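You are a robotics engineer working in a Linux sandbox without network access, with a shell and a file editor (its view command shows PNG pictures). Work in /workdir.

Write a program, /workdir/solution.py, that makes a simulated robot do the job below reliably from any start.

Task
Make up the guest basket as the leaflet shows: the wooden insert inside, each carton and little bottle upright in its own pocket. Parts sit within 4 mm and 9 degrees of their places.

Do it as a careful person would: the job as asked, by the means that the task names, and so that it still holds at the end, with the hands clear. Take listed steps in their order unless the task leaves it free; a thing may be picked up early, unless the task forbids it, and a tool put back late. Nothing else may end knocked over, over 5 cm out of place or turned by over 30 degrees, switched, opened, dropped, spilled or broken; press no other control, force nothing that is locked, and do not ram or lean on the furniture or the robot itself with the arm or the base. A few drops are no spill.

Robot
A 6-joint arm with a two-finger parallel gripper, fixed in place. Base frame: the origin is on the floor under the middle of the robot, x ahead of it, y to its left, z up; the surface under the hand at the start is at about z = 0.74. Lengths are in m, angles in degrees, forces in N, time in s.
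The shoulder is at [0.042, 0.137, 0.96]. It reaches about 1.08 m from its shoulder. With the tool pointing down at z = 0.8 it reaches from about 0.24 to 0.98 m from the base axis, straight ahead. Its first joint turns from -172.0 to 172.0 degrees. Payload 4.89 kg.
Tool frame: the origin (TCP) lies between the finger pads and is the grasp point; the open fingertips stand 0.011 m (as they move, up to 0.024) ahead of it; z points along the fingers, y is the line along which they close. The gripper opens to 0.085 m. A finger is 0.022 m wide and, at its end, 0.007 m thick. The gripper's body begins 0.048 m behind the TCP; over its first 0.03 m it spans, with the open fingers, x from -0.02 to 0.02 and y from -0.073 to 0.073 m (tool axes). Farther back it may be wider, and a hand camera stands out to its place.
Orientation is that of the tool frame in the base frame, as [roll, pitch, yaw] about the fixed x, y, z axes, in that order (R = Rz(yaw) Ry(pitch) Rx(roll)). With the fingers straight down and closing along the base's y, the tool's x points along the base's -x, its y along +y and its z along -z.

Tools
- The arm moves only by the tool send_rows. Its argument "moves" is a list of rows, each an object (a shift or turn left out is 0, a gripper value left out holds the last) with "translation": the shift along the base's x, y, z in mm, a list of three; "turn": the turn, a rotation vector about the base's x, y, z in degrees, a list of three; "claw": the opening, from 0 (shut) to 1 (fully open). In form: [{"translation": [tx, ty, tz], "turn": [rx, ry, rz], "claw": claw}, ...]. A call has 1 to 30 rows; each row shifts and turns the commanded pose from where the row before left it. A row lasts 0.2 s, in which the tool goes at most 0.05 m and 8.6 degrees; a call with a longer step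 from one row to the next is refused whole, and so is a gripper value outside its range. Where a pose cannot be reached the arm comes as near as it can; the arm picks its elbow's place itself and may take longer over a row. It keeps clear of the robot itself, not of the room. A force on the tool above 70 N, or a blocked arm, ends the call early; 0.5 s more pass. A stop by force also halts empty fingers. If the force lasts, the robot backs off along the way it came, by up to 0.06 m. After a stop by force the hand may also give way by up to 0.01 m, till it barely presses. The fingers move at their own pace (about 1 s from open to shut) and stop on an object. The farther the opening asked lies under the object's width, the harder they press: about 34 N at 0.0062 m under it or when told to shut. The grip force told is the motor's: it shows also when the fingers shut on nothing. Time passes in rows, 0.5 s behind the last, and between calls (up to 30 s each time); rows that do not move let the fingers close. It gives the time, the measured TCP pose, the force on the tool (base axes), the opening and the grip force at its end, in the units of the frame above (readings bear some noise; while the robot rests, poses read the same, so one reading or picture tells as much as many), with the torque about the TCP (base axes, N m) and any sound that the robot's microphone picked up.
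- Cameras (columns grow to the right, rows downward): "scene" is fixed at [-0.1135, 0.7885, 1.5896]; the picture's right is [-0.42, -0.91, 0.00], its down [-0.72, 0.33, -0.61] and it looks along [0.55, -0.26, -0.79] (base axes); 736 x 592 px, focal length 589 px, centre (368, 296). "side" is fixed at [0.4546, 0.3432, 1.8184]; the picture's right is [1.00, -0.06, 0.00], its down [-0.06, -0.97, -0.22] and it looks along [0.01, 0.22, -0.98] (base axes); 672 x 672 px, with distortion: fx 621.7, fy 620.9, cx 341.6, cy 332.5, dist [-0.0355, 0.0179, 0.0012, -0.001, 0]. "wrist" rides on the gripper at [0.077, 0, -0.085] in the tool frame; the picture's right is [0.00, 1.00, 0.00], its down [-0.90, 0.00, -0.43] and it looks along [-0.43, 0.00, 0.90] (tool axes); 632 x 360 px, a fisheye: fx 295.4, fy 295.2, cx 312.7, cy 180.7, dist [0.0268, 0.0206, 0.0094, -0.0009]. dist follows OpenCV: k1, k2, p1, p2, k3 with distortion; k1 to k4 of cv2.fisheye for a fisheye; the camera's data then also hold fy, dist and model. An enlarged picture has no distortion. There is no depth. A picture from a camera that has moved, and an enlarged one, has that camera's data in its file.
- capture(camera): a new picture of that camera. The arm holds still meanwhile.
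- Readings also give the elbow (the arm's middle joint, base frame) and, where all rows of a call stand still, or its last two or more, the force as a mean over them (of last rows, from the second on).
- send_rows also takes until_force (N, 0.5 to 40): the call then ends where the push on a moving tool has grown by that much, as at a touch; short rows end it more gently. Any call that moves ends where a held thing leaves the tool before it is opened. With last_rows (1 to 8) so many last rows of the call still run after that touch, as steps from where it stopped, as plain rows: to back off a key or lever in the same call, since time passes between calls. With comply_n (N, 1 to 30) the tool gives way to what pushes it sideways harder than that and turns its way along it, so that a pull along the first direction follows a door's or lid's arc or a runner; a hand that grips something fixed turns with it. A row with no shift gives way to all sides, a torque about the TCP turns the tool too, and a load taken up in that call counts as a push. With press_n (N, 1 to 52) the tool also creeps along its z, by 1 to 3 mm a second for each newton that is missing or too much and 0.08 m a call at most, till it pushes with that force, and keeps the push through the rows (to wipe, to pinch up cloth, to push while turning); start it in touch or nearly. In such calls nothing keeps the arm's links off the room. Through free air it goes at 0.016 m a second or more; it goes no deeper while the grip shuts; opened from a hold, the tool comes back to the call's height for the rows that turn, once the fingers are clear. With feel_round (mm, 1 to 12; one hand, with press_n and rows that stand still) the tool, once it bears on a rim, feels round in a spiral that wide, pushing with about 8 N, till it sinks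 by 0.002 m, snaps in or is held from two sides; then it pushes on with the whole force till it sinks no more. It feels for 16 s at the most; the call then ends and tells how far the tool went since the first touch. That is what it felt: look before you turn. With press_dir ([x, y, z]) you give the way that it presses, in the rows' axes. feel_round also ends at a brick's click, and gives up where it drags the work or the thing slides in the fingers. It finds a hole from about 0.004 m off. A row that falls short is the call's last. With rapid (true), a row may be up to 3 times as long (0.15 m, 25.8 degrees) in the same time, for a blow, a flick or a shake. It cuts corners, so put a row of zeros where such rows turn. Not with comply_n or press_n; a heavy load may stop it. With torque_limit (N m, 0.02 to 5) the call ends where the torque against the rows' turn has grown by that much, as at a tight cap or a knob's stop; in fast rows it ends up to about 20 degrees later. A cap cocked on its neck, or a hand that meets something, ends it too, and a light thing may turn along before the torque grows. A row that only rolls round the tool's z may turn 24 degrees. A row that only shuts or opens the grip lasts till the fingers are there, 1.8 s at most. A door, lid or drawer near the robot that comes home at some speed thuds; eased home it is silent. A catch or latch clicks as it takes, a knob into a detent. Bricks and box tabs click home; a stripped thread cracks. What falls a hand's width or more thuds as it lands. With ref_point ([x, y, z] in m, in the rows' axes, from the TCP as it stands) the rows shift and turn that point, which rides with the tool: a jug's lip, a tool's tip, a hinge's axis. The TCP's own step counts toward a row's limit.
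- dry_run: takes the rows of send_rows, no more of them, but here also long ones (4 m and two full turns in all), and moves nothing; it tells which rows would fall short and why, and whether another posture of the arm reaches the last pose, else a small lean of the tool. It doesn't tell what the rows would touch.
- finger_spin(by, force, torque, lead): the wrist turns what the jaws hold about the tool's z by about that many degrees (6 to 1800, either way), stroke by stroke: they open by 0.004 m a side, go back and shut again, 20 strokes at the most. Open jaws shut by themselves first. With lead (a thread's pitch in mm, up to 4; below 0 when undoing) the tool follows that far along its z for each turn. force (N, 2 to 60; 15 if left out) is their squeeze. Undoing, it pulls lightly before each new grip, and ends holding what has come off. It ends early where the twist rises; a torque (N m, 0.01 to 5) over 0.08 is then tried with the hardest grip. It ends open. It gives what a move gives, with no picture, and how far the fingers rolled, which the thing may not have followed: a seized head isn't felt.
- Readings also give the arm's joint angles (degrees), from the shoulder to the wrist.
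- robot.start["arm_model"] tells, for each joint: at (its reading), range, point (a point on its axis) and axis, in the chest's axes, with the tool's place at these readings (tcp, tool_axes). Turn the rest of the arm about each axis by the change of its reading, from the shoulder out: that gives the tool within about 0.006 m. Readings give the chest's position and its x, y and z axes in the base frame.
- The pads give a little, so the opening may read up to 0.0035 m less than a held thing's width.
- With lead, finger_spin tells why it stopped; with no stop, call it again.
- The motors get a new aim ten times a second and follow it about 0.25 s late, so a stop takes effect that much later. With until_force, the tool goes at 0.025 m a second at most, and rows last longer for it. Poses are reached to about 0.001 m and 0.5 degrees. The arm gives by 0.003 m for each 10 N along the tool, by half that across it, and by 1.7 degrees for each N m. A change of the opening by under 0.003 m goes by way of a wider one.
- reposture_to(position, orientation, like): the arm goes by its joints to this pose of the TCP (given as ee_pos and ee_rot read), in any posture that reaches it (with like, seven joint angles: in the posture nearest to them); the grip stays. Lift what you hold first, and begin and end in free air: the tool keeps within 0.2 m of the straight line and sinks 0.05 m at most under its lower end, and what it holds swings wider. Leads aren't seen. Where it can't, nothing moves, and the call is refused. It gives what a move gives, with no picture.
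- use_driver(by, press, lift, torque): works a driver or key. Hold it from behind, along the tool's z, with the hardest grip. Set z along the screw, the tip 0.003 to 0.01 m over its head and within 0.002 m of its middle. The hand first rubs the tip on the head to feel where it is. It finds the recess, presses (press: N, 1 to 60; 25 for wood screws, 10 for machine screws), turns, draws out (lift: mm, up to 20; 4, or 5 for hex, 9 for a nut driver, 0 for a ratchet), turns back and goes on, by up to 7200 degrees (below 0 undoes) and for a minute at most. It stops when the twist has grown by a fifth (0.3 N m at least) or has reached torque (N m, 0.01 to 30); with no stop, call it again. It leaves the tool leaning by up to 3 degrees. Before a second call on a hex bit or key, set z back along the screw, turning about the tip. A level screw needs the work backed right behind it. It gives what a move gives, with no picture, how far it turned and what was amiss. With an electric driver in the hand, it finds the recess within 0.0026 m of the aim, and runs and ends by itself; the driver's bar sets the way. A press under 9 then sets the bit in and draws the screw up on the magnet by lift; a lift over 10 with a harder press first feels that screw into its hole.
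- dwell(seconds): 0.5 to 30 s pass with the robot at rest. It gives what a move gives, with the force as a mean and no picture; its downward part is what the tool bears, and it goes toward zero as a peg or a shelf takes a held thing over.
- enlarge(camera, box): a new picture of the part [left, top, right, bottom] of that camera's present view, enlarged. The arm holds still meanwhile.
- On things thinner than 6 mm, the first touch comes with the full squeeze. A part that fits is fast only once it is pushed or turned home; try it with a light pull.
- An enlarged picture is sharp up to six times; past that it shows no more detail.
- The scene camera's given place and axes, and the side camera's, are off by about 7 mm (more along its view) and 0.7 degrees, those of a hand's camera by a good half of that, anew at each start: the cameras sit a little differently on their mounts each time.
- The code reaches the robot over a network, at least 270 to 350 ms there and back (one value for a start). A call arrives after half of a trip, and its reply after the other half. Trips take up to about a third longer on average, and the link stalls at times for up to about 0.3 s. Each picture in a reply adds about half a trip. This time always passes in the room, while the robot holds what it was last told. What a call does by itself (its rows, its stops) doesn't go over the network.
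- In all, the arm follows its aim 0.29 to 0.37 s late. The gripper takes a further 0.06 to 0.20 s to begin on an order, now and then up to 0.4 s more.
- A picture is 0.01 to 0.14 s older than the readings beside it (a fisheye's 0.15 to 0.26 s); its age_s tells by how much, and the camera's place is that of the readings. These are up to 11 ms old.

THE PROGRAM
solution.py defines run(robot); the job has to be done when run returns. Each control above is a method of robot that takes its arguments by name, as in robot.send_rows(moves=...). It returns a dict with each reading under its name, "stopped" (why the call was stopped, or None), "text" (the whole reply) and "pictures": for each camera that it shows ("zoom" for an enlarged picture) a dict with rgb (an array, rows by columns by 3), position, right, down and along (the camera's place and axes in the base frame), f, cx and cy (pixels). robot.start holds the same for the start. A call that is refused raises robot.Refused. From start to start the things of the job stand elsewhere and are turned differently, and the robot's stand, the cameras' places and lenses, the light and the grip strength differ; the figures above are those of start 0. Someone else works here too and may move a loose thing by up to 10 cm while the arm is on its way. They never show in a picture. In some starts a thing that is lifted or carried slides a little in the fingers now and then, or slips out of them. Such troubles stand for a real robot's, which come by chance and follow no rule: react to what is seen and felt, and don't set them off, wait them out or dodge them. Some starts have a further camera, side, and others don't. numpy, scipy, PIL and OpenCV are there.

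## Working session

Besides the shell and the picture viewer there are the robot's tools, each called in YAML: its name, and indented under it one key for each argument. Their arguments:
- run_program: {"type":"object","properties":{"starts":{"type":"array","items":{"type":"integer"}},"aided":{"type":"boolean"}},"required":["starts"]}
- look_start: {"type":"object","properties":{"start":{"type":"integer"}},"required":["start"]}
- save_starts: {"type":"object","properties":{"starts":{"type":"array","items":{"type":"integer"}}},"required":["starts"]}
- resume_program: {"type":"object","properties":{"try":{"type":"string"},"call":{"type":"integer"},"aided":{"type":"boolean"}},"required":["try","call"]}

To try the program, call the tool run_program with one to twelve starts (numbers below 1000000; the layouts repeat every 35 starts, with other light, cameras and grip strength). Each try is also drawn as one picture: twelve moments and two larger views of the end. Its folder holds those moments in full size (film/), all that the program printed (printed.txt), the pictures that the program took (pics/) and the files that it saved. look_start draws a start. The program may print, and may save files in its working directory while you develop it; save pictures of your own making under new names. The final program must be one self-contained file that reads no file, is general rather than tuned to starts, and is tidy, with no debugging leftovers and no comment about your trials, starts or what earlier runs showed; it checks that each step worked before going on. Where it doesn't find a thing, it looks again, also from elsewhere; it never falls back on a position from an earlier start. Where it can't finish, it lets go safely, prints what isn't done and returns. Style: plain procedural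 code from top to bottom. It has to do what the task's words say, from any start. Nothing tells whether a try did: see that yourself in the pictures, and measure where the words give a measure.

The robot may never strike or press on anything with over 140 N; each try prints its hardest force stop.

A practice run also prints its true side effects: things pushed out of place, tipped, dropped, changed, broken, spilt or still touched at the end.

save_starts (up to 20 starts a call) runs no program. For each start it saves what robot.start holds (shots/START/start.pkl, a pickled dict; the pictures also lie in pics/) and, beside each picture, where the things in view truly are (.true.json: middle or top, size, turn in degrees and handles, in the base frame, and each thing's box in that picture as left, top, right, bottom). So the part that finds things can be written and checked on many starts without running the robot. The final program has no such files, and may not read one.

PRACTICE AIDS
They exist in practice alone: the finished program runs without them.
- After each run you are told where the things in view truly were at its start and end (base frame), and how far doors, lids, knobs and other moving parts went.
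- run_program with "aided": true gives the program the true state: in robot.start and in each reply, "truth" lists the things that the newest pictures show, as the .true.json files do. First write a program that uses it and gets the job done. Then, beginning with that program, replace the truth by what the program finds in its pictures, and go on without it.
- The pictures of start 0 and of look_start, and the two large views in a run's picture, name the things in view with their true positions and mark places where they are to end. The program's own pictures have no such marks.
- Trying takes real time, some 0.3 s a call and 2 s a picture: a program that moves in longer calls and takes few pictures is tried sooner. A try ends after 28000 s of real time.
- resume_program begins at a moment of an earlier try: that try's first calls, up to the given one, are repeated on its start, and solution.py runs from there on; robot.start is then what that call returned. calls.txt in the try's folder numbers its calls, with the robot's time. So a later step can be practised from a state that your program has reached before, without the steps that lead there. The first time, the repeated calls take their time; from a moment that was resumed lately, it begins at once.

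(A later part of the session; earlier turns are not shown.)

```bash
cd /workdir && cat src/f_task.py dev/overlay.py dev/data.py tmp/show.py
```

```text
# ---------------------------------------------------------------- looking round

SURVEY = [(-30, 560, 74, -50), (-18, 440, 50, 0), (-2, 560, 74, 60), (6, 440, 48, 0), (22, 560, 74, -60), (30, 440, 52, 0)]


def ball(centre, radius):
    return centre + radius * np.vstack([np.eye(3), -np.eye(3)])


def both_views(*points):
    return [wrist_view(), scene_view(np.vstack(points))]


def outline(name):
    return ball(middle(name, world[name]), extent(name))


def survey():
    """Pictures from the hand's camera all across what the scene camera looks at; each time from other places."""
    eye, along = state["mounts"]["scene"][:3, 3], state["mounts"]["scene"][:3, 2]
    centre = heading(eye + along * (TABLE - eye[2]) / along[2] - AXIS) + (0, 14, -14)[state["surveys"] % 3]
    state["surveys"] += 1
    views = []
    for swing, out, elevation, roll in SURVEY[::1 if wrapped(heading(state["tool"][:3, 3] - AXIS) - centre) < 0 else -1]:
        place = moved(frame((AXIS[0], 0, TABLE), (0, 0, centre + swing)), (out, 0, 540))
        if travel(aimed(place, centre + swing, elevation, roll=roll)):
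            views.append(wrist_view())
    return views


def take_stock():
    """Find all things, and from them the true places of both cameras."""
    overview, views = scene_view(), []
    while not (views and {"basket", "insert"} <= set(world)) and state["surveys"] < 3:
        views = views[-6:] + survey()
        for name in ("leaflet", "basket", "insert") if views else ():
            observe(name, views)
    if not views:
        return
    for names, reach in ((THINGS[:2], 6), (THINGS[:2], 3), (THINGS, 2)):
        calibrate(views, names, reach)
        for name in ["leaflet", *THINGS] if reach < 6 else ():
            observe(name, views)
    calibrate_scene(overview)
    if "leaflet" not in world:
        observe("leaflet", views + [overview])
    state["ground"] = [middle(name, world[name])[:2] for name in THINGS if name in world]


def forget(name):
    lost[name] = middle(name, world.pop(name))


def search(name):
    """Look for a missing thing round where it was last, from two sides, and then all over the table."""
    views = []
    if name in lost:
        points = np.append(lost.pop(name)[:2], TABLE + 35) + np.vstack([circle(8) * 110, circle(4) * 50])
        views = look(points, 420, look(points, 420))
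        views.append(scene_view(ball(points.mean(axis=0), 190)))
    if not (views and observe(name, views, CONVINCING)):
        views = views + survey() + [scene_view()]
        observe(name, views)
    notice_changes(views, skip=(name,))


def inspect():
    """Look into the basket from two sides, and measure everything in it anew."""
    points = np.array([middle(name, home(name)) + 12 * UP for name in POCKETS] +
                      [moved(home(name), (0, 0, CARTONS[name][3])) for name in CARTONS])
    views = look(points, 430, look(points, 430))
    views.append(scene_view(np.vstack([points, outline("insert")])))
    for name in THINGS:
        if name in world and not observe(name, views):
            forget(name)


# ---------------------------------------------------------------- taking and putting

def in_place(name):
    if not {name, "basket", "insert"} <= set(world):
        return False
    pose, goal = world[name], home(name)
    if name == "insert":
        turn = min(size(turn_between(pose, goal @ spin)) for spin in symmetries("basket"))
        return size((pose - goal)[:3, 3]) < 3.8 and turn < 8
    return bool(np.less(mismatch(name, pose, goal), (3.6, 7.5)).all())


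def take(plan):
    """Look at a thing from above and again from close by, then grip it. True if it is in the hand."""
    name, width, planned = plan["name"], plan["width"], world[plan["name"]]
    placed = in_place(name)
    if not travel(raised(shifted(plan["tool"], plan["back"]), 100 if is_long(name) else 65), plan["opening"]):
        return False
    for close in (False, True):
        views = both_views(outline(name))
        if not observe(name, views):
            forget(name)
            return False
        if not close and notice_changes(views, skip=(name,)):
            return False
        tool = world[name] @ plan["grasp"]
        shift, turn = size(middle(name, world[name]) - middle(name, planned)), size(turn_between(world[name], planned))
        if shift > 8 or turn > 8 or in_place(name) != placed:
            return False
        fit = hand_fit(name, world[name], tool, width, (plan["opening"] - width,))
        if fit is None:
            return False
        if not close and not feel(shifted(tool, fit["back"]), 6, step=10):
            follow([[raised(state["tool"], 50)]])
            return False
        settle(shifted(tool, fit["back"]))
    if feel(tool, 6):
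        settle(tool)
        set_fingers(0)
        if -4.5 < state["opening"] - width < 2:
            for rider in riders(name):
                forget(rider)
            del world[name]
            state.update(held=name, grip=inverse(plan["grasp"]), width=width)
            follow([[shifted(state["tool"], fit["back"])]], step=20)
            return state["held"] is not None
        set_fingers(plan["opening"])
    follow([[shifted(state["tool"], fit["back"])]], step=14)
    return False


def measure_held(base):
    """Look at the held thing, and at what it is to go into."""
    name = state["held"]
    points = [moved(state["tool"] @ state["grip"], hull(name))] + ([outline(base)] if base else [])
    views = both_views(*points)
    if not observe_grip(views):
        read(state["robot"].dwell(seconds=0.5))
    if base and not observe(base, views):
        views += [scene_view(ball(middle(base, world[base]), 230))]
        notice_changes(views)


def lower(goals, base, mouth):
    """Bring the held thing over a goal and down till it stands there, looking after each move.

    Goals gives the goals as they are now; the mouth is the height over them at which the thing may first touch.
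    Gives the hand's fit at the goal, or None if the thing didn't get there.
    """
    lowered, touched, misses = False, False, 0
    for turn in range(16):
        place = state["held"] and plan_place(goals())
        if not place or misses > 3:
            return None
        tool, pose = place["tool"], state["tool"] @ state["grip"]
        height, aside = (pose - place["pose"])[2, 3], size((pose - place["pose"])[:2, 3])
        askew = size(turn_between(state["tool"], tool))
        note("lower", state["held"], height, aside, askew, touched)
        if lowered and height < (2.5 if base else 7) and aside < 6:
            return place
        if touched:
            misses += 1
            follow([[raised(state["tool"], max(8, mouth + 7 - height))]], step=14)
            lowered = touched = False
        elif not turn or aside > 15 or askew > 15:
            misses += not travel(raised(tool, CARRY - place["pose"][2, 3]))
        elif height > mouth + 15:
            settle(raised(tool, height), state["grip"][:3, 3])
            touched = not feel(raised(tool, mouth + 7), 4)
        else:
            settle(raised(tool, mouth + 7), state["grip"][:3, 3])
            if aside < 3 and askew < 3:
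                lowered = touched = True
                feel(raised(tool, -2.5), 4, step=3 if base == "insert" else 5)
        if state["held"]:
            measure_held(base)
    return None


def let_go(place):
    """Open the hand, draw it back and see where the thing stands."""
    name, state["held"] = state["held"], None
    world[name] = place["pose"]
    set_fingers(place["opening"])
    follow([[shifted(state["tool"], place["back"])]], step=14)
    travel(raised(state["tool"], 70))
    views = both_views(outline(name))
    if not observe(name, views):
        forget(name)


def set_aside(stop):
    """Set the held thing down on the table: at the given stop, if any, or else at a free spot."""
    name = state["held"]
    here = middle(name, state["tool"] @ state["grip"])
    for spot in [None] * (stop is not None) + free_spots(name, here):
        if not state["held"]:
            return
        weighed.clear()
        goals = [(0, stop)] if spot is None else stops(name, spot)
        place = plan_place(goals)
        place = place and lower(lambda chosen=place["goal"]: [(0, chosen)], None, 3.0)
        if place:
            let_go(place)
    if state["held"]:
        for spot in free_spots(name, here):
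            if travel(shifted(state["tool"], (spot - middle(name, state["tool"] @ state["grip"])) * (1, 1, 0))):
                break
        feel(raised(state["tool"], TABLE - 15 - underside(state["tool"])), 4)
        lost[name], state["held"] = state["tool"][:3, 3], None
        set_fingers(state["width"] + 8)
        follow([[raised(state["tool"], 60)]], step=14)


def put(plan):
    """Put the held thing in its place or, if that isn't planned or fails, on the table."""
    name = plan["name"]
    base, mouth = ("basket", 62.0) if name == "insert" else ("insert", INSERT_TOP - POCKET_FLOOR)
    place = plan["homeward"] and lower(lambda: home_goals(name), base, mouth)
    if place:
        let_go(place)
    elif state["held"]:
        set_aside(None if plan["homeward"] else plan["goal"])


# ---------------------------------------------------------------- the job

MOST_TRIES = 14  # for each thing


def next_thing(tries):
    """The thing to see to next and whether its step is due; None when nothing more can be done."""
    step = next((step for step in STEPS if not all(map(in_place, step))), [])
    due = [name for name in step if not in_place(name)]
    missing = [name for name in THINGS if name not in world and (name in lost or name in THINGS[:2] + due)]
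    strays = [name for name in POCKETS if name in riders("basket") and not in_place(name)]
    if any(tries[name] >= MOST_TRIES and name not in world for name in THINGS[:2]):
        return None
    waiting = [name for name in missing + strays + sorted(due, key=lambda name: name != state["last"])
               if tries[name] < MOST_TRIES]
    return (waiting[0], waiting[0] in due) if waiting else None


def work(tries):
    """Go through the leaflet's steps in their order, finding again what was dropped or moved."""
    while chosen := next_thing(tries):
        name, due = chosen
        state["last"] = name
        note("next", name, due, tries[name])
        if name not in world:
            search(name)
            tries[name] += 0.5 if name in world else MOST_TRIES / 4
            continue
        plan = plan_next(name, due) or plan_clearing(name, due)
        note("plan", plan)
        if not plan:
            forget(name)
            tries[name] += MOST_TRIES / 4
        elif take(plan):
            put(plan)
            tries[name] += 1
        else:
            tries[name] += 0.5


def run(robot):
    pictures = robot.start["pictures"]
    state.update(robot=robot, held=None, last=None, surveys=0, doubts={}, casts={"wrist": [], "scene": []})
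    read(robot.start)
    mount = inverse(state["tool"]) @ given_pose(pictures["wrist"])
    state["mounts"] = {"wrist": shifted(mount, MOUNT[:3, 3] - mount[:3, 3]), "scene": given_pose(pictures["scene"])}
    take_stock()
    tries = dict.fromkeys(THINGS, 0)
    while "ground" in state and next_thing(tries):
        work(tries)
        if {"basket", "insert"} <= set(world):
            inspect()
    undone = [name for name in sum(STEPS, []) if not in_place(name)]
    print("Not in place: " + ", ".join(undone) if undone else "The guest basket is made up.")


import pickle, time, inspect as _inspect, os
np.set_printoptions(precision=1, suppress=True, linewidth=220)
NAMES={'guest basket':'basket','wooden insert':'insert','guest soap carton':'soap','shower cap carton':'shower cap','dental kit carton':'dental kit','comb carton':'comb','guest shampoo miniature':'shampoo','guest conditioner miniature':'conditioner','guest bath gel miniature':'bath gel','guest lotion miniature':'lotion','leaflet':'leaflet'}
LOG={'n':0,'clock':0,'truth':{},'t0':time.process_time(),'force':0,'calls':0}
def say(*a): print('[%5.1f %3d %3.0f]'%(LOG['clock'],LOG['calls'],time.process_time()-LOG['t0']),*[round(float(x),2) if isinstance(x,float) else x for x in a],file=open('log.txt','a'))
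def _err(n,p):
    t=LOG['truth'].get(n)
    if t is None or p is None or n=='leaflet': return ''
    c=moved(p,(0,0,33)) if n=='insert' else moved(p,(0,0,44)) if n=='basket' else middle(n,p)
    d=c-np.array(t['centre'])*1000; e=lean(p)-t['tilt']
    return 'err %s tilt %.1f/%d%s'%(d,lean(p),t['tilt'],' <<<<<' if size(d)>2.5 or abs(e)>3 else '')
def note(k,*a):
    if k in('observe','grip'):
        n,o,b=a; extra=''
        if k=='grip': x=inverse(state['tool']@state['grip'])@b['pose']; extra='change %.1fmm %.1fdeg'%(size(middle(n,x)-middle(n,np.eye(4))),size(turn_between(np.eye(4),x)))
        elif n in world and 'pose' in b: extra='change %.1fmm %.1fdeg'%mismatch(n,world[n],b['pose'])
        say('  ',k,n,'r %.2f'%b['rating'],'sh %.2f'%b.get('share',0),'of',len(o),'(%.2f)'%(o[0]['rating'] if o else 0),extra,_err(n,b.get('pose')),'<'+_inspect.stack()[2].function,'#%d'%(LOG['n']-1))
    elif k=='plan':
        p=a[0]; say('plan',*((p['name'],'home' if p['homeward'] else 'STOP %s'%p['goal'][:3,3],'cost %.1f tilt %.0f'%(p['cost'],lean(p['tool'],DOWN)),'w',p['width'],p['opening'],'at',p['grasp'][:3,3],'back',p['back']) if p else ('NONE',)))
    else: say(k,*a)
def _truth(reply):
    for t in reply.get('truth') or []:
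        n=NAMES[t['name']]; c=np.array(t['centre'])*1000; LOG['truth'][n]=t
        if n==state.get('held'):
            rel=moved(inverse(state['tool']),c); old=LOG.get('rel')
            if old is not None and old[0]==n and size(rel-old[1])>2.2: say('!! SLID',n,rel-old[1])
            LOG['rel']=(n,rel); LOG.pop(n,None)
        else:
            if n in LOG and size(c-LOG[n])>2.5: say('!! MOVED',n,c-LOG[n],'tilt',t['tilt'],'hand at',state['tool'][:3,3]-LOG[n])
            LOG[n]=c
    if not state.get('held'): LOG.pop('rel',None)
_read=read
def read(reply):
    LOG['clock']=reply['clock']; LOG['calls']+=reply is not state['robot'].start; h=state['held']; s=_read(reply)
    if s and 'as was asked' not in s: say('STOP',s,reply['force'])
    if h and not state['held']: say('!! DROPPED',h,state['tool'][:3,3])
    _truth(reply)
    if 'heard:' in reply['text']: say('HEARD',reply['text'].split('heard:')[1][:40].split('\n')[0])
    LOG['last']=reply
    return s
def enlarged(source,box):
    reply=state["robot"].enlarge(camera=source, box=[int(value) for value in box]); LOG['calls']+=1; _truth(reply)
    return make_view(source, reply["pictures"]["zoom"])
_make_view=make_view
def make_view(source,p):
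    d={k:p[k] for k in p if k!='rgb'}; d.update(source=source,tool=state['tool'],opening=state['opening'],held=state['held'],grip=state.get('grip'),world=dict(world),truth=dict(LOG['truth']),clock=LOG['clock'],mounts=dict(state['mounts']),casts={k:list(v) for k,v in state['casts'].items()},ground=state.get('ground'),width=state.get('width'),tag=[f.function for f in _inspect.stack()[2:6]])
    pickle.dump(d,open('v%03d.pkl'%LOG['n'],'wb')); cv2.imwrite('v%03d.png'%LOG['n'],p['rgb'][:,:,::-1]); LOG['n']+=1
    return _make_view(source,p)
_travel=travel
def travel(*a):
    ok=_travel(*a)
    if not ok: say('!! TRAVEL failed in',_inspect.stack()[1].function,a[0][:3,3])
    return ok
_take=take
def take(plan):
    ok=_take(plan); say('take',plan['name'],ok,'opening',state['opening']); return ok
_run=run
def run(robot):
    try: _run(robot)
    except Exception:
        import traceback; say(traceback.format_exc()); raise
    say('END',{n:np.round(mismatch(n,world[n],home(n)),1).tolist() for n in sum(STEPS,[]) if {n,'basket','insert'}<=set(world)})
import sys,glob,pickle,time,os,json
for f in ['a_model','b_motion','c_camera','c2_looks','c3_fit','c4_find','d_plan','f_task']:
    if os.path.exists(f'/workdir/src/{f}.py'): exec(compile(open(f'/workdir/src/{f}.py').read(),f,'exec'))
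np.set_printoptions(precision=2, suppress=True, linewidth=200)
def note(*a): pass
def from_truth(n,t):
    c=np.array(t['centre'])*1000; h=t['size'][2]*1000
    if n=='leaflet': return frame((c[0],c[1],TABLE),(0,0,t['yaw']))@frame((0,-96,0))
    if t['tilt']==90 and is_long(n):
        c[2]=TABLE+CARTONS[n][2]/2; return frame(c,(0,0,t['yaw']))@frame(turn=(-90,0,0))@frame((0,0,-CARTONS[n][3]/2))
    if t['tilt']>1: return None
    return frame((c[0],c[1],t['foot_top_z'][0]*1000),(0,0,t['yaw']))
def files(run): return sorted(glob.glob(f'/workdir/runs/{run}/v*.pkl'))
def meta(f): return pickle.load(open(f,'rb'))
def begin(run):
    state.update(casts={'wrist':[],'scene':[]},doubts=dict(MOUNT_DOUBTS),held=None); world.clear()
    d=meta(files(run)[0]); m=MOUNT.copy(); m[:3,:3]=(inverse(d['tool'])@given_pose(d))[:3,:3]
    state['mounts']={'wrist':m}
    S=sorted(glob.glob(f'/workdir/runs/{run}/s*.pkl'))
    if S: state['mounts']['scene']=given_pose(meta(S[0]))
def load(f,truth=True):
    d=meta(f); d['rgb']=cv2.imread(f[:-3]+'png')[:,:,::-1].copy()
    state.update(tool=d['tool'],opening=d['opening'],held=d['held'],grip=d['grip'])
    d['true']={n:from_truth(n,t) for n,t in d['truth'].items()}
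    if truth:
        world.clear(); world.update(d['world'])
        world.update({n:p for n,p in d['true'].items() if p is not None and n!=d['held']})
    v=make_view(d.get('source','scene' if os.path.basename(f)[0]=='s' else 'wrist'),d); v['d']=d; v['rgb']=d['rgb']
    return v
def bright(rgb): return (255*(rgb[:,:,::-1]/255.)**.6).astype(np.uint8).copy()
def sheet(ims,cols,out='tmp/a.jpg',sc=1):
    ims=[cv2.resize(i,None,fx=sc,fy=sc,interpolation=cv2.INTER_AREA) for i in ims]
    while len(ims)%cols: ims.append(np.zeros_like(ims[0]))
    cv2.imwrite(out,np.vstack([np.hstack(ims[i:i+cols]) for i in range(0,len(ims),cols)]),[1,88])
RUNS=['010_start0','010_start1']+[f'011_start{i}' for i in range(2,14)]
def draw(v,name,pose,im=None,k=1):
    im=bright(v['rgb']) if im is None else im
    s=edges_seen(name,pose,v,0)
    if s:
        g=np.minimum((s['weights']*(np.abs(s['offsets'])<1+.5*s['scale'][:,None])).max(1)/.3,1)
        for u,q in zip(project(v,s['points']),g): cv2.circle(im,tuple(int(round(x*16)) for x in u*k+(k-1)/2),16,(0,int(255*q),int(255*(1-q))),-1,cv2.LINE_AA,4)
    return im
def crop(v,name,pose,size_=300,pad=1.25):
    u=project(v,moved(pose,hull(name) if name not in('basket',) else circle(12)*125+(0,0,60))); c=(u.min(0)+u.max(0))/2; h=max(20,min(316,(u.max(0)-u.min(0)).max()/2*pad)); k=size_/2/h
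    M=np.array([[k,0,size_/2-k*c[0]],[0,k,size_/2-k*c[1]]]); im=cv2.warpAffine(bright(v['rgb']),M,(size_,size_),flags=cv2.INTER_CUBIC)
    s=edges_seen(name,pose,v,0)
    if s:
        g=np.minimum((s['weights']*(np.abs(s['offsets'])<1+.5*s['scale'][:,None])).max(1)/.3,1)
        for p,q in zip(project(v,s['points'])@M[:,:2].T+M[:,2],g): cv2.circle(im,tuple(int(round(x*16)) for x in p),14,(0,int(255*q),int(255*(1-q))),-1,cv2.LINE_AA,4)
    return im
def label(im,t): cv2.putText(im,t,(3,13),0,0.42,(0,0,0),3); cv2.putText(im,t,(3,13),0,0.42,(0,255,255),1); return im
def offs(a,b):
    return np.r_[a[:3,3]-b[:3,3],turn_between(b,a)]
# show.py run first last step : the pictures with the believed poses drawn in
exec(open('dev/data.py').read())
def replay(run,i):
    f=f'/workdir/runs/{run}/v{i:03d}.pkl'; d=meta(f)
    state.update(mounts=dict(d['mounts']),casts={k:list(v) for k,v in d['casts'].items()},doubts={},ground=d['ground'],width=d['width'])
    v=load(f,False); world.clear(); world.update(d['world']); return v
if __name__=='__main__':
    run=sys.argv[1]; ims=[]
    for i in map(int,sys.argv[3:]):
        v=replay(run,i); n=state['held'] if sys.argv[2]=='held' else sys.argv[2]
        if n=='-': im=cv2.resize(bright(v['rgb']),(400,400),interpolation=cv2.INTER_AREA)
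        else: im=crop(v,n,state['tool']@state['grip'] if n==state['held'] else world[n],400,1.8)
        ims.append(label(im,'%d %s'%(i,v['source'])))
    sheet(ims,4)
```

```bash
cd /workdir && ls runs; wc runs/014_start0/log.txt; head -210 runs/014_start0/log.txt | cut -c1-190
```

```text
002_start1
004_start0
005_start0
006_start0
007_start0
008_start0
009_start0
010_start0
010_start1
011_start10
011_start11
011_start12
011_start13
011_start2
011_start3
011_start4
011_start5
011_start6
011_start7
011_start8
011_start9
012_start11
012_start14
012_start15
012_start16
012_start17
012_start18
012_start5
012_start8
014_start0
015_start0
015_start15
  924 16533 87563 runs/014_start0/log.txt
[ 23.1  13   2]    observe leaflet r 0.71 sh 0.82 of 5 (0.71)   <take_stock #6
[ 23.1  13   3]    observe basket r 0.66 sh 1.00 of 5 (0.65)  err [-0.3  3.8  0. ] tilt 0.0/0 <<<<< <take_stock #6
[ 23.1  13   7]    observe insert r 0.44 sh 1.00 of 10 (0.44)  err [3.3 2.6 0. ] tilt 0.0/0 <<<<< <take_stock #6
[ 52.1  25   8]    observe leaflet r 0.78 sh 0.82 of 1 (0.78) change 1.8mm 0.0deg  <take_stock #12
[ 52.1  25   9]    observe basket r 0.68 sh 1.00 of 1 (0.68) change 0.2mm 0.1deg err [-0.1  3.8  0. ] tilt 0.0/0 <<<<< <take_stock #12
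[ 52.1  25  19]    observe insert r 0.47 sh 1.00 of 10 (0.47)  err [5.3 2.6 0. ] tilt 0.0/0 <<<<< <take_stock #12
[ 85.8  37  19]    observe leaflet r 0.77 sh 0.81 of 1 (0.77) change 0.3mm 0.1deg  <take_stock #18
[ 85.8  37  20]    observe basket r 0.71 sh 1.00 of 1 (0.71) change 2.0mm 0.5deg err [1.8 4.4 0. ] tilt 0.0/0 <<<<< <take_stock #18
[ 85.8  37  28]    observe insert r 0.52 sh 1.00 of 10 (0.52)  err [5.  2.3 0. ] tilt 0.0/0 <<<<< <take_stock #18
[ 85.8  37  29]    observe leaflet r 0.84 sh 0.80 of 1 (0.84) change 5.0mm 0.2deg  <take_stock #18
[ 85.8  37  29]    observe basket r 0.94 sh 1.00 of 1 (0.94) change 0.0mm 0.0deg err [-0.1  0.  -0. ] tilt 0.0/0 <take_stock #18
[ 85.8  37  29]    observe insert r 0.90 sh 1.00 of 1 (0.90) change 0.0mm 0.0deg err [ 0.2  0.5 -0. ] tilt 0.0/0 <take_stock #18
[ 85.8  37  31]    observe comb r 0.94 sh 1.00 of 6 (0.15)  err [ 0.1  0.2 -0.1] tilt 90.0/90 <take_stock #18
[ 85.8  37  33]    observe dental kit r 0.94 sh 1.00 of 6 (0.13)  err [0.5 0.2 0.4] tilt 90.0/90 <take_stock #18
[ 85.8  37  34]    observe shower cap r 0.93 sh 1.00 of 4 (0.17)  err [ 0.4  0.1 -0.1] tilt 0.0/0 <take_stock #18
[ 85.8  37  36]    observe soap r 0.86 sh 1.00 of 6 (0.18)  err [-0.3 -0.2 -0.1] tilt 0.0/0 <take_stock #18
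[ 85.8  37  37]    observe shampoo r 0.86 sh 1.00 of 6 (0.11)  err [ 0.3 -0.6  0.5] tilt 0.0/0 <take_stock #18
[ 85.8  37  38]    observe conditioner r 0.85 sh 1.00 of 6 (0.09)  err [-0.3  0.1  0.5] tilt 0.0/0 <take_stock #18
[ 85.8  37  40]    observe bath gel r 0.80 sh 1.00 of 6 (0.20)  err [0.3 0.3 0.5] tilt 0.0/0 <take_stock #18
[ 85.8  37  41]    observe lotion r 0.77 sh 1.00 of 6 (0.10)  err [0.3 0.3 0.5] tilt 0.0/0 <take_stock #18
[ 85.8  37  42]    observe leaflet r 0.84 sh 0.80 of 1 (0.84) change 0.2mm 0.0deg  <take_stock #18
[ 85.8  37  42]    observe basket r 0.94 sh 1.00 of 1 (0.94) change 0.0mm 0.0deg err [-0.1  0.1 -0. ] tilt 0.0/0 <take_stock #18
[ 85.8  37  42]    observe insert r 0.90 sh 1.00 of 1 (0.90) change 0.1mm 0.0deg err [ 0.2  0.4 -0. ] tilt 0.0/0 <take_stock #18
[ 85.8  37  42]    observe comb r 0.99 sh 1.00 of 1 (0.99) change 0.5mm 0.5deg err [ 0.5  0.3 -0.9] tilt 89.6/90 <take_stock #18
[ 85.8  37  43]    observe dental kit r 0.98 sh 1.00 of 1 (0.98) change 0.4mm 0.7deg err [ 0.9  0.4 -0.9] tilt 89.5/90 <take_stock #18
[ 85.8  37  43]    observe shower cap r 0.96 sh 1.00 of 1 (0.96) change 0.0mm 0.0deg err [ 0.4  0.1 -0.1] tilt 0.0/0 <take_stock #18
[ 85.8  37  43]    observe soap r 0.89 sh 1.00 of 1 (0.89) change 0.1mm 0.0deg err [-0.3 -0.3 -0.1] tilt 0.0/0 <take_stock #18
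[ 85.8  37  43]    observe shampoo r 0.90 sh 1.00 of 1 (0.90) change 0.0mm 0.0deg err [ 0.3 -0.6  0.5] tilt 0.0/0 <take_stock #18
[ 85.8  37  43]    observe conditioner r 0.90 sh 1.00 of 1 (0.90) change 0.0mm 0.0deg err [-0.2  0.   0.5] tilt 0.0/0 <take_stock #18
[ 85.8  37  43]    observe bath gel r 0.84 sh 1.00 of 1 (0.84) change 0.0mm 0.0deg err [0.4 0.3 0.5] tilt 0.0/0 <take_stock #18
[ 85.8  37  43]    observe lotion r 0.81 sh 1.00 of 1 (0.81) change 0.0mm 0.0deg err [0.3 0.2 0.5] tilt 0.0/0 <take_stock #18
[ 85.8  37  43] next insert True 0
[ 85.8  37  44] plan insert home cost 2.8 tilt 0 w 19.0 32.0 at [ 0.  12.  70.4] back [ 0.  0. 30.]
[116.0  40  45]    observe insert r 0.88 sh 0.98 of 1 (0.88) change 0.7mm 0.2deg err [-0.  -0.2 -0. ] tilt 0.0/0 <take #20
[126.6  47  45]    observe insert r 0.87 sh 0.83 of 1 (0.87) change 0.1mm 0.0deg err [ 0.1 -0.2 -0. ] tilt 0.0/0 <take #22
[144.9  58  45] take insert True opening 18.7
[144.9  58  45] lower insert 23.95 288.54 126.01 False
[150.7  61  46]    grip insert r 0.75 sh 0.55 of 3 (0.75) change 0.9mm 1.1deg err [0.8 0.  0.8] tilt 1.2/0 <measure_held #24
[150.7  61  46]    observe basket r 0.84 sh 0.81 of 1 (0.84) change 0.5mm 0.2deg err [-0.6  0.3 -0. ] tilt 0.0/0 <measure_held #24
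[150.7  61  46] lower insert 97.81 1.74 1.21 False
[160.4  68  46]    grip insert r 0.76 sh 0.55 of 3 (0.76) change 0.2mm 0.2deg err [-0.1 -0.6  0.9] tilt 0.4/1 <measure_held #26
[160.4  68  46]    observe basket r 0.84 sh 0.75 of 1 (0.84) change 0.3mm 0.1deg err [-0.3  0.4 -0. ] tilt 0.0/0 <measure_held #26
[160.4  68  46] lower insert 68.86 2.25 0.38 False
[171.8  75  47]    grip insert r 0.76 sh 0.55 of 3 (0.76) change 0.7mm 0.4deg err [-0.3  0.4 -0.1] tilt 0.1/0 <measure_held #28
[171.8  75  47]    observe basket r 0.86 sh 0.88 of 1 (0.86) change 0.9mm 0.2deg err [-0.1  0.1 -0. ] tilt 0.0/0 <measure_held #28
[171.8  75  47] lower insert 0.94 0.27 0.22 True
[179.1  80  48]    observe insert r 0.91 sh 0.88 of 1 (0.91) change 0.5mm 0.6deg err [ 0.4  0.4 -0. ] tilt 0.0/0 <let_go #30
[179.1  80  48] next shampoo True 0
[179.1  80  48] plan shampoo home cost 0.1 tilt 0 w 23.6 36.6 at [ 0.   0.  61.2] back [ 0.  0. 30.]
[186.0  83  48]    observe shampoo r 0.86 sh 1.00 of 1 (0.86) change 0.5mm 0.0deg err [ 0.3 -0.1  0.5] tilt 0.0/0 <take #32
[194.2  88  48]    observe shampoo r 0.88 sh 1.00 of 1 (0.88) change 0.1mm 0.0deg err [ 0.3 -0.1  0.5] tilt 0.0/0 <take #34
[212.0  99  48] take shampoo True opening 23.3
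[212.0  99  48] lower shampoo 20.15 268.14 6.64 False
[216.0 102  49]    grip shampoo r 0.84 sh 0.59 of 3 (0.84) change 0.9mm 0.5deg err [0.3 0.  0.2] tilt 0.6/1 <measure_held #36
[216.0 102  49]    observe insert r 0.88 sh 0.82 of 1 (0.88) change 0.1mm 0.0deg err [ 0.6  0.3 -0. ] tilt 0.0/0 <measure_held #36
[216.0 102  49] lower shampoo 94.66 1.72 0.65 False
[225.7 108  49]    grip shampoo r 0.73 sh 0.60 of 4 (0.73) change 0.2mm 0.0deg err [ 0.  -0.5 -0.2] tilt 0.4/1 <measure_held #38
[225.7 108  50]    observe insert r 0.87 sh 0.72 of 1 (0.87) change 0.1mm 0.0deg err [ 0.4  0.4 -0. ] tilt 0.0/0 <measure_held #38
[225.7 108  50] lower shampoo 27.29 1.07 0.54 False
[232.3 112  50]    grip shampoo r 0.58 sh 0.32 of 6 (0.55) change 4.0mm 6.3deg err [ 2.3  2.5 -2.1] tilt 6.3/0 <<<<< <measure_held #40
[232.3 112  50]    observe insert r 0.86 sh 0.66 of 1 (0.86) change 0.2mm 0.0deg err [ 0.6  0.3 -0. ] tilt 0.0/0 <measure_held #40
[232.3 112  50] lower shampoo -1.44 7.29 6.31 True
[235.9 115  51]    grip shampoo r 0.76 sh 0.60 of 4 (0.76) change 3.7mm 6.2deg err [ 0.2 -0.7  0.2] tilt 0.2/1 <measure_held #42
[235.9 115  51]    observe insert r 0.88 sh 0.74 of 1 (0.88) change 0.1mm 0.0deg err [ 0.5  0.3 -0. ] tilt 0.0/0 <measure_held #42
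[235.9 115  51] lower shampoo 31.65 1.15 0.44 False
[246.5 122  51]    grip shampoo r 0.59 sh 0.35 of 6 (0.57) change 4.5mm 13.6deg err [1.9 3.3 0.5] tilt 13.9/0 <<<<< <measure_held #44
[246.5 122  51]    observe insert r 0.86 sh 0.67 of 1 (0.86) change 0.0mm 0.0deg err [ 0.5  0.3 -0. ] tilt 0.0/0 <measure_held #44
[246.5 122  52] lower shampoo 0.82 10.51 20.6 True
[250.2 125  52]    grip shampoo r 0.73 sh 0.60 of 4 (0.57) change 4.5mm 14.0deg err [-0.2  0.3  0.4] tilt 0.1/0 <measure_held #46
[250.2 125  52]    observe insert r 0.88 sh 0.71 of 1 (0.88) change 0.2mm 0.1deg err [ 0.3 -0.6 -0. ] tilt 0.0/0 <measure_held #46
[250.2 125  52] lower shampoo 27.89 1.15 0.29 False
[260.9 132  53]    grip shampoo r 0.54 sh 0.32 of 6 (0.54) change 1.9mm 0.9deg err [ 0.1  0.5 -2.2] tilt 0.6/0 <measure_held #48
[260.9 132  53]    observe insert r 0.86 sh 0.65 of 1 (0.86) change 0.7mm 0.3deg err [ 0.1  0.1 -0. ] tilt 0.0/0 <measure_held #48
[260.9 132  53] lower shampoo -1.65 1.54 0.85 True
[268.1 137  53]    observe shampoo r 0.70 sh 0.72 of 1 (0.70) change 0.9mm 0.3deg err [ 0.4 -0.   0.5] tilt 0.3/0 <let_go #50
[268.1 137  53] next conditioner True 0
[268.1 137  53] plan conditioner home cost 0.2 tilt 0 w 23.6 36.6 at [ 0.   0.  61.2] back [ 0.  0. 30.]
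[272.6 140  53]    observe conditioner r 0.89 sh 1.00 of 1 (0.89) change 0.1mm 0.0deg err [-0.3  0.   0.5] tilt 0.0/0 <take #52
[279.3 144  54]    observe conditioner r 0.90 sh 1.00 of 1 (0.90) change 0.1mm 0.0deg err [-0.2 -0.1  0.5] tilt 0.0/0 <take #54
[297.3 155  54] take conditioner True opening 23.2
[297.3 155  54] lower conditioner 19.25 298.99 24.86 False
[301.6 158  54]    grip conditioner r 0.81 sh 0.61 of 4 (0.81) change 0.8mm 0.5deg err [0.1 0.  0.1] tilt 1.0/1 <measure_held #56
[301.6 158  55]    observe insert r 0.92 sh 0.85 of 1 (0.92) change 0.1mm 0.0deg err [ 0.1 -0.  -0. ] tilt 0.0/0 <measure_held #56
[301.6 158  55] lower conditioner 92.6 5.14 1.0 False
[312.6 165  55]    grip conditioner r 0.78 sh 0.61 of 4 (0.78) change 0.5mm 0.2deg err [-0.5 -0.2  0.7] tilt 0.3/0 <measure_held #58
[312.6 165  55]    observe insert r 0.91 sh 0.71 of 1 (0.91) change 0.2mm 0.0deg err [-0.  0. -0.] tilt 0.0/0 <measure_held #58
[312.6 165  55] lower conditioner 30.19 1.33 0.4 False
[323.2 172  56]    grip conditioner r 0.63 sh 0.35 of 6 (0.63) change 1.7mm 3.1deg err [ 0.3 -0.5 -1.4] tilt 3.3/1 <measure_held #60
[323.2 172  56]    observe insert r 0.89 sh 0.68 of 1 (0.89) change 0.3mm 0.1deg err [ 0.2  0.  -0. ] tilt 0.0/0 <measure_held #60
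[323.2 172  56] lower conditioner -0.85 1.23 3.32 True
[330.2 177  56]    observe conditioner r 0.76 sh 0.72 of 1 (0.76) change 1.0mm 0.4deg err [ 0.6 -0.7  0.6] tilt 0.4/0 <let_go #62
[330.2 177  56] next bath gel True 0
[330.2 177  56] plan bath gel home cost 0.0 tilt 0 w 23.6 36.6 at [ 0.   0.  61.2] back [ 0.  0. 30.]
[335.2 180  57]    observe bath gel r 0.76 sh 1.00 of 1 (0.76) change 0.1mm 0.0deg err [0.3 0.2 0.5] tilt 0.0/0 <take #64
[344.6 186  57]    observe bath gel r 0.81 sh 1.00 of 1 (0.81) change 0.0mm 0.0deg err [0.2 0.2 0.5] tilt 0.0/0 <take #66
[362.8 197  57] take bath gel True opening 23.0
[362.8 197  57] lower bath gel 22.55 406.47 32.08 False
[367.7 200  58]    grip bath gel r 0.75 sh 0.59 of 4 (0.75) change 0.8mm 0.3deg err [-0.4 -0.7 -0.4] tilt 0.3/0 <measure_held #68
[367.7 200  58]    observe insert r 0.91 sh 0.89 of 1 (0.91) change 0.1mm 0.0deg err [ 0.2 -0.  -0. ] tilt 0.0/0 <measure_held #68
[367.7 200  58] lower bath gel 92.09 1.5 0.36 False
[377.5 206  58]    grip bath gel r 0.66 sh 0.54 of 4 (0.66) change 0.1mm 0.1deg err [ 0.1 -0.3  0. ] tilt 0.3/1 <measure_held #70
[377.5 206  58]    observe insert r 0.90 sh 0.80 of 1 (0.90) change 0.1mm 0.0deg err [ 0.2  0.  -0. ] tilt 0.0/0 <measure_held #70
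[377.5 206  59] lower bath gel 28.52 1.87 0.42 False
[387.0 212  59]    grip bath gel r 0.54 sh 0.25 of 6 (0.54) change 0.7mm 2.0deg err [ 0.4 -0.  -1.3] tilt 2.2/1 <measure_held #72
[387.0 212  59]    observe insert r 0.89 sh 0.69 of 1 (0.89) change 0.2mm 0.0deg err [ 0. -0. -0.] tilt 0.0/0 <measure_held #72
[387.0 212  59] lower bath gel -0.74 1.71 2.2 True
[394.1 217  59]    observe bath gel r 0.72 sh 0.72 of 1 (0.72) change 0.6mm 0.5deg err [ 0.6 -0.   0.6] tilt 0.5/0 <let_go #74
[394.1 217  59] next lotion True 0
[394.1 217  60] plan lotion home cost 0.4 tilt 0 w 23.6 36.6 at [ 0.   0.  61.2] back [ 0.  0. 30.]
[399.4 220  60]    observe lotion r 0.82 sh 1.00 of 1 (0.82) change 0.3mm 0.0deg err [0.1 0.  0.5] tilt 0.0/0 <take #76
[410.1 227  60]    observe lotion r 0.79 sh 1.00 of 1 (0.79) change 0.1mm 0.0deg err [ 0.1 -0.1  0.5] tilt 0.0/0 <take #78
[428.1 238  60] take lotion True opening 23.6
[428.1 238  60] lower lotion 20.75 392.31 1.76 False
[433.0 241  61]    grip lotion r 0.73 sh 0.65 of 4 (0.73) change 0.4mm 0.2deg err [ 0.7 -0.3 -0.2] tilt 0.6/1 <measure_held #80
[433.0 241  61]    observe insert r 0.90 sh 0.95 of 1 (0.90) change 0.2mm 0.0deg err [ 0.2 -0.1 -0. ] tilt 0.0/0 <measure_held #80
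[433.0 241  61] lower lotion 91.3 1.22 0.65 False
[442.6 247  61]    grip lotion r 0.61 sh 0.64 of 6 (0.61) change 0.7mm 0.4deg err [ 0.4 -0.3  0.1] tilt 0.5/0 <measure_held #82
[442.6 247  62]    observe insert r 0.90 sh 0.88 of 1 (0.90) change 0.3mm 0.0deg err [-0.  0. -0.] tilt 0.0/0 <measure_held #82
[442.6 247  62] lower lotion 30.62 0.51 0.57 False
[453.3 254  62]    grip lotion r 0.52 sh 0.35 of 6 (0.45) change 4.5mm 12.0deg err [-1.1 -4.3  0.6] tilt 11.9/0 <<<<< <measure_held #84
[453.3 254  62]    observe insert r 0.88 sh 0.66 of 1 (0.88) change 0.1mm 0.0deg err [-0. -0. -0.] tilt 0.0/0 <measure_held #84
[453.3 254  62] lower lotion 1.66 9.8 18.91 True
[456.9 257  63]    grip lotion r 0.60 sh 0.63 of 6 (0.60) change 4.6mm 11.8deg err [ 0.2 -0.4 -0. ] tilt 0.6/1 <measure_held #86
[456.9 257  63]    observe insert r 0.90 sh 0.86 of 1 (0.90) change 0.1mm 0.0deg err [-0.1  0.  -0. ] tilt 0.0/0 <measure_held #86
[456.9 257  63] lower lotion 27.47 0.55 0.63 False
[467.5 264  63]    grip lotion r 0.45 sh 0.36 of 6 (0.45) change 2.5mm 0.5deg err [ 0.7  1.5 -1.6] tilt 0.6/0 <measure_held #88
[470.4 265  64]    observe insert r 0.88 sh 0.67 of 1 (0.88) change 0.4mm 0.2deg err [ 0.3 -0.1 -0. ] tilt 0.0/0 <measure_held #88
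[470.4 265  64] lower lotion -0.14 0.7 0.21 True
[476.4 270  64]    observe lotion r 0.70 sh 0.72 of 1 (0.70) change 0.9mm 0.9deg err [-0.2  0.1  0.7] tilt 0.9/0 <let_go #90
[476.4 270  64] next soap True 0
[476.4 270  66] plan soap home cost 5.0 tilt 15 w 17.8 30.8 at [-9.2 -0.  59.6] back [ 0.  0. 30.]
[483.5 273  66]    observe soap r 0.89 sh 1.00 of 1 (0.89) change 0.2mm 0.2deg err [-0.5 -0.4 -0.1] tilt 0.0/0 <take #92
[494.3 280  66]    observe soap r 0.90 sh 1.00 of 1 (0.90) change 0.1mm 0.0deg err [-0.5 -0.4 -0.1] tilt 0.0/0 <take #94
[512.4 291  66] take soap True opening 18.0
[512.4 291  66] lower soap 20.3 505.52 67.03 False
[517.8 294  67]    grip soap r 0.91 sh 0.70 of 3 (0.91) change 0.6mm 0.7deg err [-0.2  0.2  0.8] tilt 0.8/0 <measure_held #96
[517.8 294  67]    observe insert r 0.87 sh 0.80 of 1 (0.87) change 0.1mm 0.1deg err [ 0.2 -0.1 -0. ] tilt 0.0/0 <measure_held #96
[517.8 294  67] lower soap 94.89 3.9 0.85 False
[524.7 298  67]    grip soap r 0.79 sh 0.69 of 4 (0.79) change 0.4mm 0.6deg err [-0.2 -0.8  0.3] tilt 0.6/1 <measure_held #98
[524.7 298  68]    observe insert r 0.85 sh 0.53 of 1 (0.85) change 0.0mm 0.1deg err [ 0.2 -0.1 -0. ] tilt 0.0/0 <measure_held #98
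[524.7 298  68] lower soap 27.37 2.47 0.58 False
[535.3 305  68]    grip soap r 0.81 sh 0.40 of 4 (0.81) change 0.5mm 0.3deg err [-0.3 -0.5  0.2] tilt 0.5/1 <measure_held #100
[535.3 305  68]    observe insert r 0.86 sh 0.49 of 1 (0.86) change 0.2mm 0.2deg err [ 0.3 -0.2 -0. ] tilt 0.0/0 <measure_held #100
[535.3 305  68] lower soap 0.33 0.32 0.49 True
[542.7 310  69]    observe soap r 0.81 sh 0.79 of 1 (0.81) change 0.5mm 0.4deg err [-0.2 -0.2 -0.2] tilt 0.3/0 <let_go #102
[542.7 310  69] next shower cap True 0
[542.7 310  69] plan shower cap home cost 1.3 tilt 0 w 17.8 30.8 at [ 0.  0. 88.] back [ 0.  0. 30.]
[548.3 313  69]    observe shower cap r 0.91 sh 1.00 of 1 (0.91) change 0.2mm 0.2deg err [ 0.2  0.1 -0.1] tilt 0.0/0 <take #104
[558.9 320  70]    observe shower cap r 0.89 sh 1.00 of 1 (0.89) change 0.1mm 0.1deg err [ 0.3  0.1 -0.1] tilt 0.0/0 <take #106
[568.9 325  70] take shower cap True opening 17.8
[568.9 325  70] lower shower cap 21.8 509.36 78.37 False
[574.3 328  70]    grip shower cap r 0.90 sh 0.74 of 3 (0.90) change 0.6mm 0.2deg err [ 0.2 -0.6  0.4] tilt 0.4/1 <measure_held #108
[574.3 328  70]    observe insert r 0.87 sh 0.85 of 1 (0.87) change 0.0mm 0.0deg err [ 0.3 -0.2 -0. ] tilt 0.0/0 <measure_held #108
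[574.3 328  70] lower shower cap 94.52 1.78 0.54 False
[585.3 335  71]    grip shower cap r 0.70 sh 0.69 of 4 (0.70) change 0.3mm 0.2deg err [-0.2 -0.4  0.4] tilt 0.3/1 <measure_held #110
[585.3 335  71]    observe insert r 0.85 sh 0.74 of 1 (0.85) change 0.2mm 0.1deg err [ 0.1 -0.1 -0. ] tilt 0.0/0 <measure_held #110
[585.3 335  71] lower shower cap 28.51 2.03 0.5 False
[596.0 342  71]    grip shower cap r 0.73 sh 0.47 of 4 (0.73) change 0.3mm 0.2deg err [ 0.3  0.  -0.3] tilt 0.4/0 <measure_held #112
[596.0 342  71]    observe insert r 0.86 sh 0.63 of 1 (0.86) change 0.3mm 0.1deg err [ 0.4 -0.1 -0. ] tilt 0.0/0 <measure_held #112
[596.0 342  71] lower shower cap -0.19 0.88 0.46 True
[602.7 347  72]    observe shower cap r 0.80 sh 0.90 of 1 (0.80) change 1.0mm 0.6deg err [0.3 0.1 0.1] tilt 0.4/0 <let_go #114
[602.7 347  72] next dental kit True 0
[602.7 347  73] plan dental kit home cost 7.3 tilt 30 w 35.7 48.7 at [  0.   21.6 168.2] back [ 0.  0. 30.]
[609.6 350  74]    observe dental kit r 0.98 sh 1.00 of 1 (0.98) change 1.5mm 0.6deg err [0.3 0.2 0.4] tilt 89.9/90 <take #116
[621.9 357  74]    observe dental kit r 0.96 sh 1.00 of 1 (0.96) change 0.1mm 1.0deg err [0.4 0.2 0.3] tilt 89.9/90 <take #118
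[640.6 368  74] take dental kit True opening 36.1
[640.6 368  74] lower dental kit 30.0 385.55 169.61 False
[647.6 371  75]    grip dental kit r 0.92 sh 0.70 of 4 (0.92) change 1.4mm 0.2deg err [-0.5  0.  -0.6] tilt 0.3/0 <measure_held #120
[647.6 371  76]    observe insert r 0.45 sh 0.02 of 11 (0.45) change 0.9mm 0.0deg err [ 0.2  0.7 -0. ] tilt 0.0/0 <measure_held #120
[647.6 372  77] lower dental kit 90.52 0.89 0.41 False
[660.8 379  77]    grip dental kit r 0.92 sh 0.70 of 4 (0.92) change 0.5mm 0.5deg err [-0.4  0.1  0.1] tilt 0.4/0 <measure_held #123
[660.8 379  79]    observe insert r 0.57 sh 0.27 of 11 (0.35) change 81.5mm 131.7deg err [ -6.2 -89.8  -0.5] tilt 90.0/0 <<<<< <measure_held #123
[660.8 379  79] lower dental kit 28.86 330.19 117.87 False
[675.1 383  80]    grip dental kit r 0.93 sh 0.70 of 4 (0.93) change 0.2mm 0.6deg err [0.  0.1 0.7] tilt 89.5/89 <measure_held #125
[675.1 383  80] lower dental kit 92.44 2.02 0.76 False
[686.5 390  80]    grip dental kit r 0.94 sh 0.70 of 4 (0.94) change 0.3mm 0.3deg err [-0.1 -0.2 -0.4] tilt 90.1/90 <measure_held #127
[686.5 390  80] lower dental kit 10.41 0.62 0.81 False
[695.4 397  80]    grip dental kit r 0.94 sh 0.70 of 3 (0.94) change 0.2mm 0.2deg err [-0.   0.4 -0. ] tilt 90.1/90 <measure_held #129
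[695.4 397  80] lower dental kit 0.75 0.71 0.2 True
[702.6 402  81]    observe dental kit r 0.98 sh 1.00 of 1 (0.98) change 1.0mm 0.2deg err [-0.1  0.2  0.4] tilt 90.0/90 <let_go #131
[702.6 402  81] next insert True 1
[702.6 402 132] plan NONE
[702.6 402 132] next insert True 4.5
[741.3 407 135]    observe insert r 0.54 sh 0.69 of 10 (0.54)  err [ 0.5 -0.  -0. ] tilt 0.0/0 <search #134
[767.5 420 144]    observe insert r 0.64 sh 0.86 of 10 (0.64)  err [ 0.6  0.  -0. ] tilt 0.0/0 <search #141
[767.5 420 151]    observe shower cap r 0.68 sh 0.81 of 9 (0.12) change 167.6mm 109.2deg err [0.3 0.4 0.1] tilt 0.2/0 <notice_changes #141
[767.5 420 157]    observe soap r 0.55 sh 1.00 of 10 (0.28) change 50.8mm 125.4deg err [-8.3  3.6  6. ] tilt 24.4/0 <<<<< <notice_changes #141
[767.5 420 161]    observe bath gel r 0.66 sh 1.00 of 11 (0.25) change 97.1mm 87.4deg err [-0.3  1.4  1.1] tilt 4.4/0 <<<<< <notice_changes #141
[767.5 420 165]    observe lotion r 0.59 sh 0.73 of 10 (0.18) change 145.2mm 92.6deg err [-0.3  0.4  0.9] tilt 2.8/0 <notice_changes #141
[767.5 420 165] next shampoo True 1
[767.5 420 207] plan NONE
[767.5 420 207] next shampoo True 4.5
[805.2 425 208]    observe shampoo r 0.34 sh 0.87 of 9 (0.07)  err [28.5 14.5 13. ] tilt 65.5/0 <<<<< <search #144
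[829.6 438 212]    observe shampoo r 0.43 sh 0.82 of 10 (0.06)  err [70.3 21.5  1.9] tilt 19.9/0 <<<<< <search #151
[829.6 438 221]    observe soap r 0.63 sh 1.00 of 11 (0.28) change 34.6mm 90.9deg err [ 7.3 -8.4  7.7] tilt 36.0/0 <<<<< <notice_changes #151
[829.6 438 225]    observe bath gel r 0.64 sh 0.92 of 11 (0.24) change 96.1mm 89.7deg err [-0.6  0.   1.1] tilt 0.8/0 <notice_changes #151
[829.6 438 228]    observe lotion r 0.59 sh 0.72 of 11 (0.17) change 145.1mm 92.8deg err [-0.6  0.4  0.5] tilt 2.4/0 <notice_changes #151
[829.6 438 228] next shampoo True 8.0
[872.2 451 231]    observe shampoo r 0.50 sh 1.00 of 10 (0.09)  err [71.  67.5  1.1] tilt 11.4/0 <<<<< <search #158
[872.2 451 236]    observe soap r 0.66 sh 0.91 of 11 (0.30) change 49.8mm 126.5deg err [-7.2  2.3  4.2] tilt 19.4/0 <<<<< <notice_changes #158
[872.2 451 238]    observe lotion r 0.49 sh 1.00 of 11 (0.16) change 94.7mm 84.5deg err [-71.4 -57.3   1.8] tilt 14.6/0 <<<<< <notice_changes #158
[872.2 451 238] next shampoo True 8.5
[872.2 451 243] plan shampoo home cost 3.2 tilt 11 w 23.6 36.6 at [-0.   0.  69.2] back [ 0.  0. 30.]
[892.0 454 244]    observe shampoo r 0.57 sh 0.76 of 11 (0.57) change 5.0mm 7.9deg err [66.7 66.9  3.6] tilt 11.4/0 <<<<< <take #160
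[903.5 461 246]    observe shampoo r 0.57 sh 0.72 of 11 (0.55) change 94.3mm 12.8deg err [ 0.5 -0.2  0.8] tilt 1.4/0 <take #162
[903.5 461 246] take shampoo False opening 36.8
[903.5 461 246] next conditioner True 1
[903.5 461 274] plan NONE
[903.5 461 274] next conditioner True 4.5
[943.5 466 274]    observe conditioner r 0.71 sh 0.71 of 1 (0.71)  err [0.1 0.4 1.1] tilt 0.4/0 <search #165
```

View /workdir/start0/pics/000_scene.png

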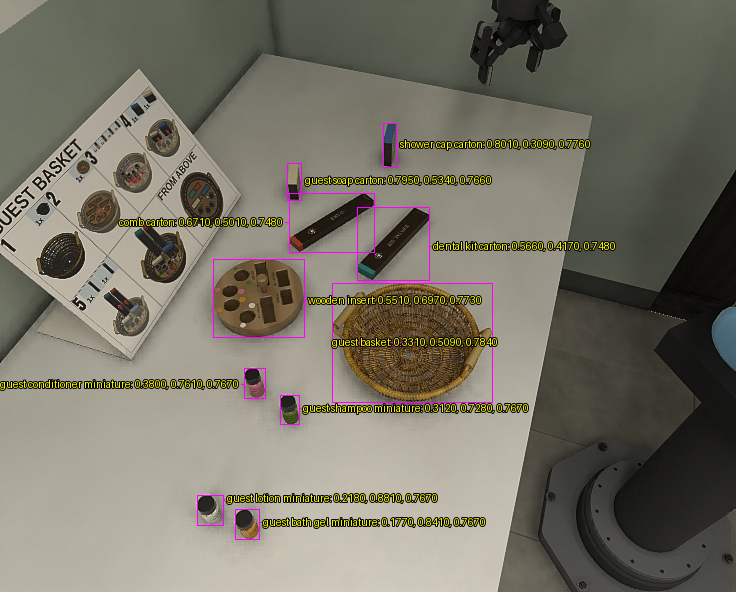

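```bash
cd /workdir && tail -45 solution.py; ls runs/015_start0; cat runs/015_start0/printed.txt | head -90 | cut -c1-170
```

```text
        if joints(end) is None:
            return None
        rises = {max(0, CARRY + lift - underside(end)) for lift in (0, 30, 65, 115, 170, 230, 300)}
        lifts.append([joints(raised(end, rise)) for rise in rises if reachable(raised(end, rise), slack=4)])
        ends.append((end, gap(*moving_points(end))))
    direct, random = list(product(*lifts)), np.random.default_rng(0)
    bent = [(a, (a + b) / 2 + random.normal(size=6) * (15, 15, 15, 20, 20, 40), b) for a, b in (direct * 200)[:200]]
    first, last = joints(state["tool"]), joints(target)
    for ways in (direct, bent):
        for corners in sorted(ways, key=lambda way: np.linalg.norm(np.diff([first, *way, last], axis=0), axis=1).sum()):
            way = crossing(corners, ends)
            if way:
                return [way[:1], way[1:], [target]]
    return None


def travel(target, opening=None):
    """Go to a pose over everything on the table. True if the tool got there."""
    legs = route(target)
    if legs is None:
        return False
    ends = [state["tool"]] + [leg[-1] for leg in legs]
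    legs = [leg for leg, a, b in zip(legs, ends, ends[1:]) if len(leg) > 1 or size(b[:3, 3] - a[:3, 3]) > 0.5]
    return follow(legs, 36 if state["held"] else 44, opening) and size((state["tool"] - target)[:3, 3]) < 10

np.set_printoptions(precision=2, suppress=True, linewidth=220)
def run(robot):
    state.update(robot=robot, held=None, opening=85); read(robot.start)
    f=open('log.txt','w')
    def rep(tag,T,C):
        print(tag,'err',(state['tool']-T)[:3,3],turn_between(T,state['tool']),'| vs cmd',(state['tool']-C)[:3,3],turn_between(C,state['tool']),'J',joints(state['tool'])-joints(C),file=f)
    C=state['tool'].copy()
    def go(T,**o):
        nonlocal C
        a=state['tool']; d=(T-a)[:3,3]; r=turn_between(a,T)
        follow([[T]],**o); C=shifted(C,d); C[:3,:3]=frame(turn=r)[:3,:3]@C[:3,:3]
    T0=raised(state['tool'],-40)
    for k,T in enumerate([T0,shifted(T0,(-60,50,20))@frame(turn=(0,30,40))]):
        go(T); rep('arrive',T,C)
        for i in range(4): go(T,step=20); rep(' settle',T,C)
        U=raised(T,-60); go(U,step=5,until_force=4); rep('feel60',U,C)
        for i in range(3): go(U,step=20); rep(' settle',U,C)
        for dz in (3,7,12,30):
            V=raised(U,-dz); a=state['tool']; go(shifted(a,(0,0,V[2,3]-a[2,3])),step=3,until_force=4); rep('  down%d'%dz,V,C)
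        read(robot.dwell(seconds=2)); rep('  dwell',V,C)
calls.txt
film
film.png
log.txt
pics
printed.txt
solution.py
```

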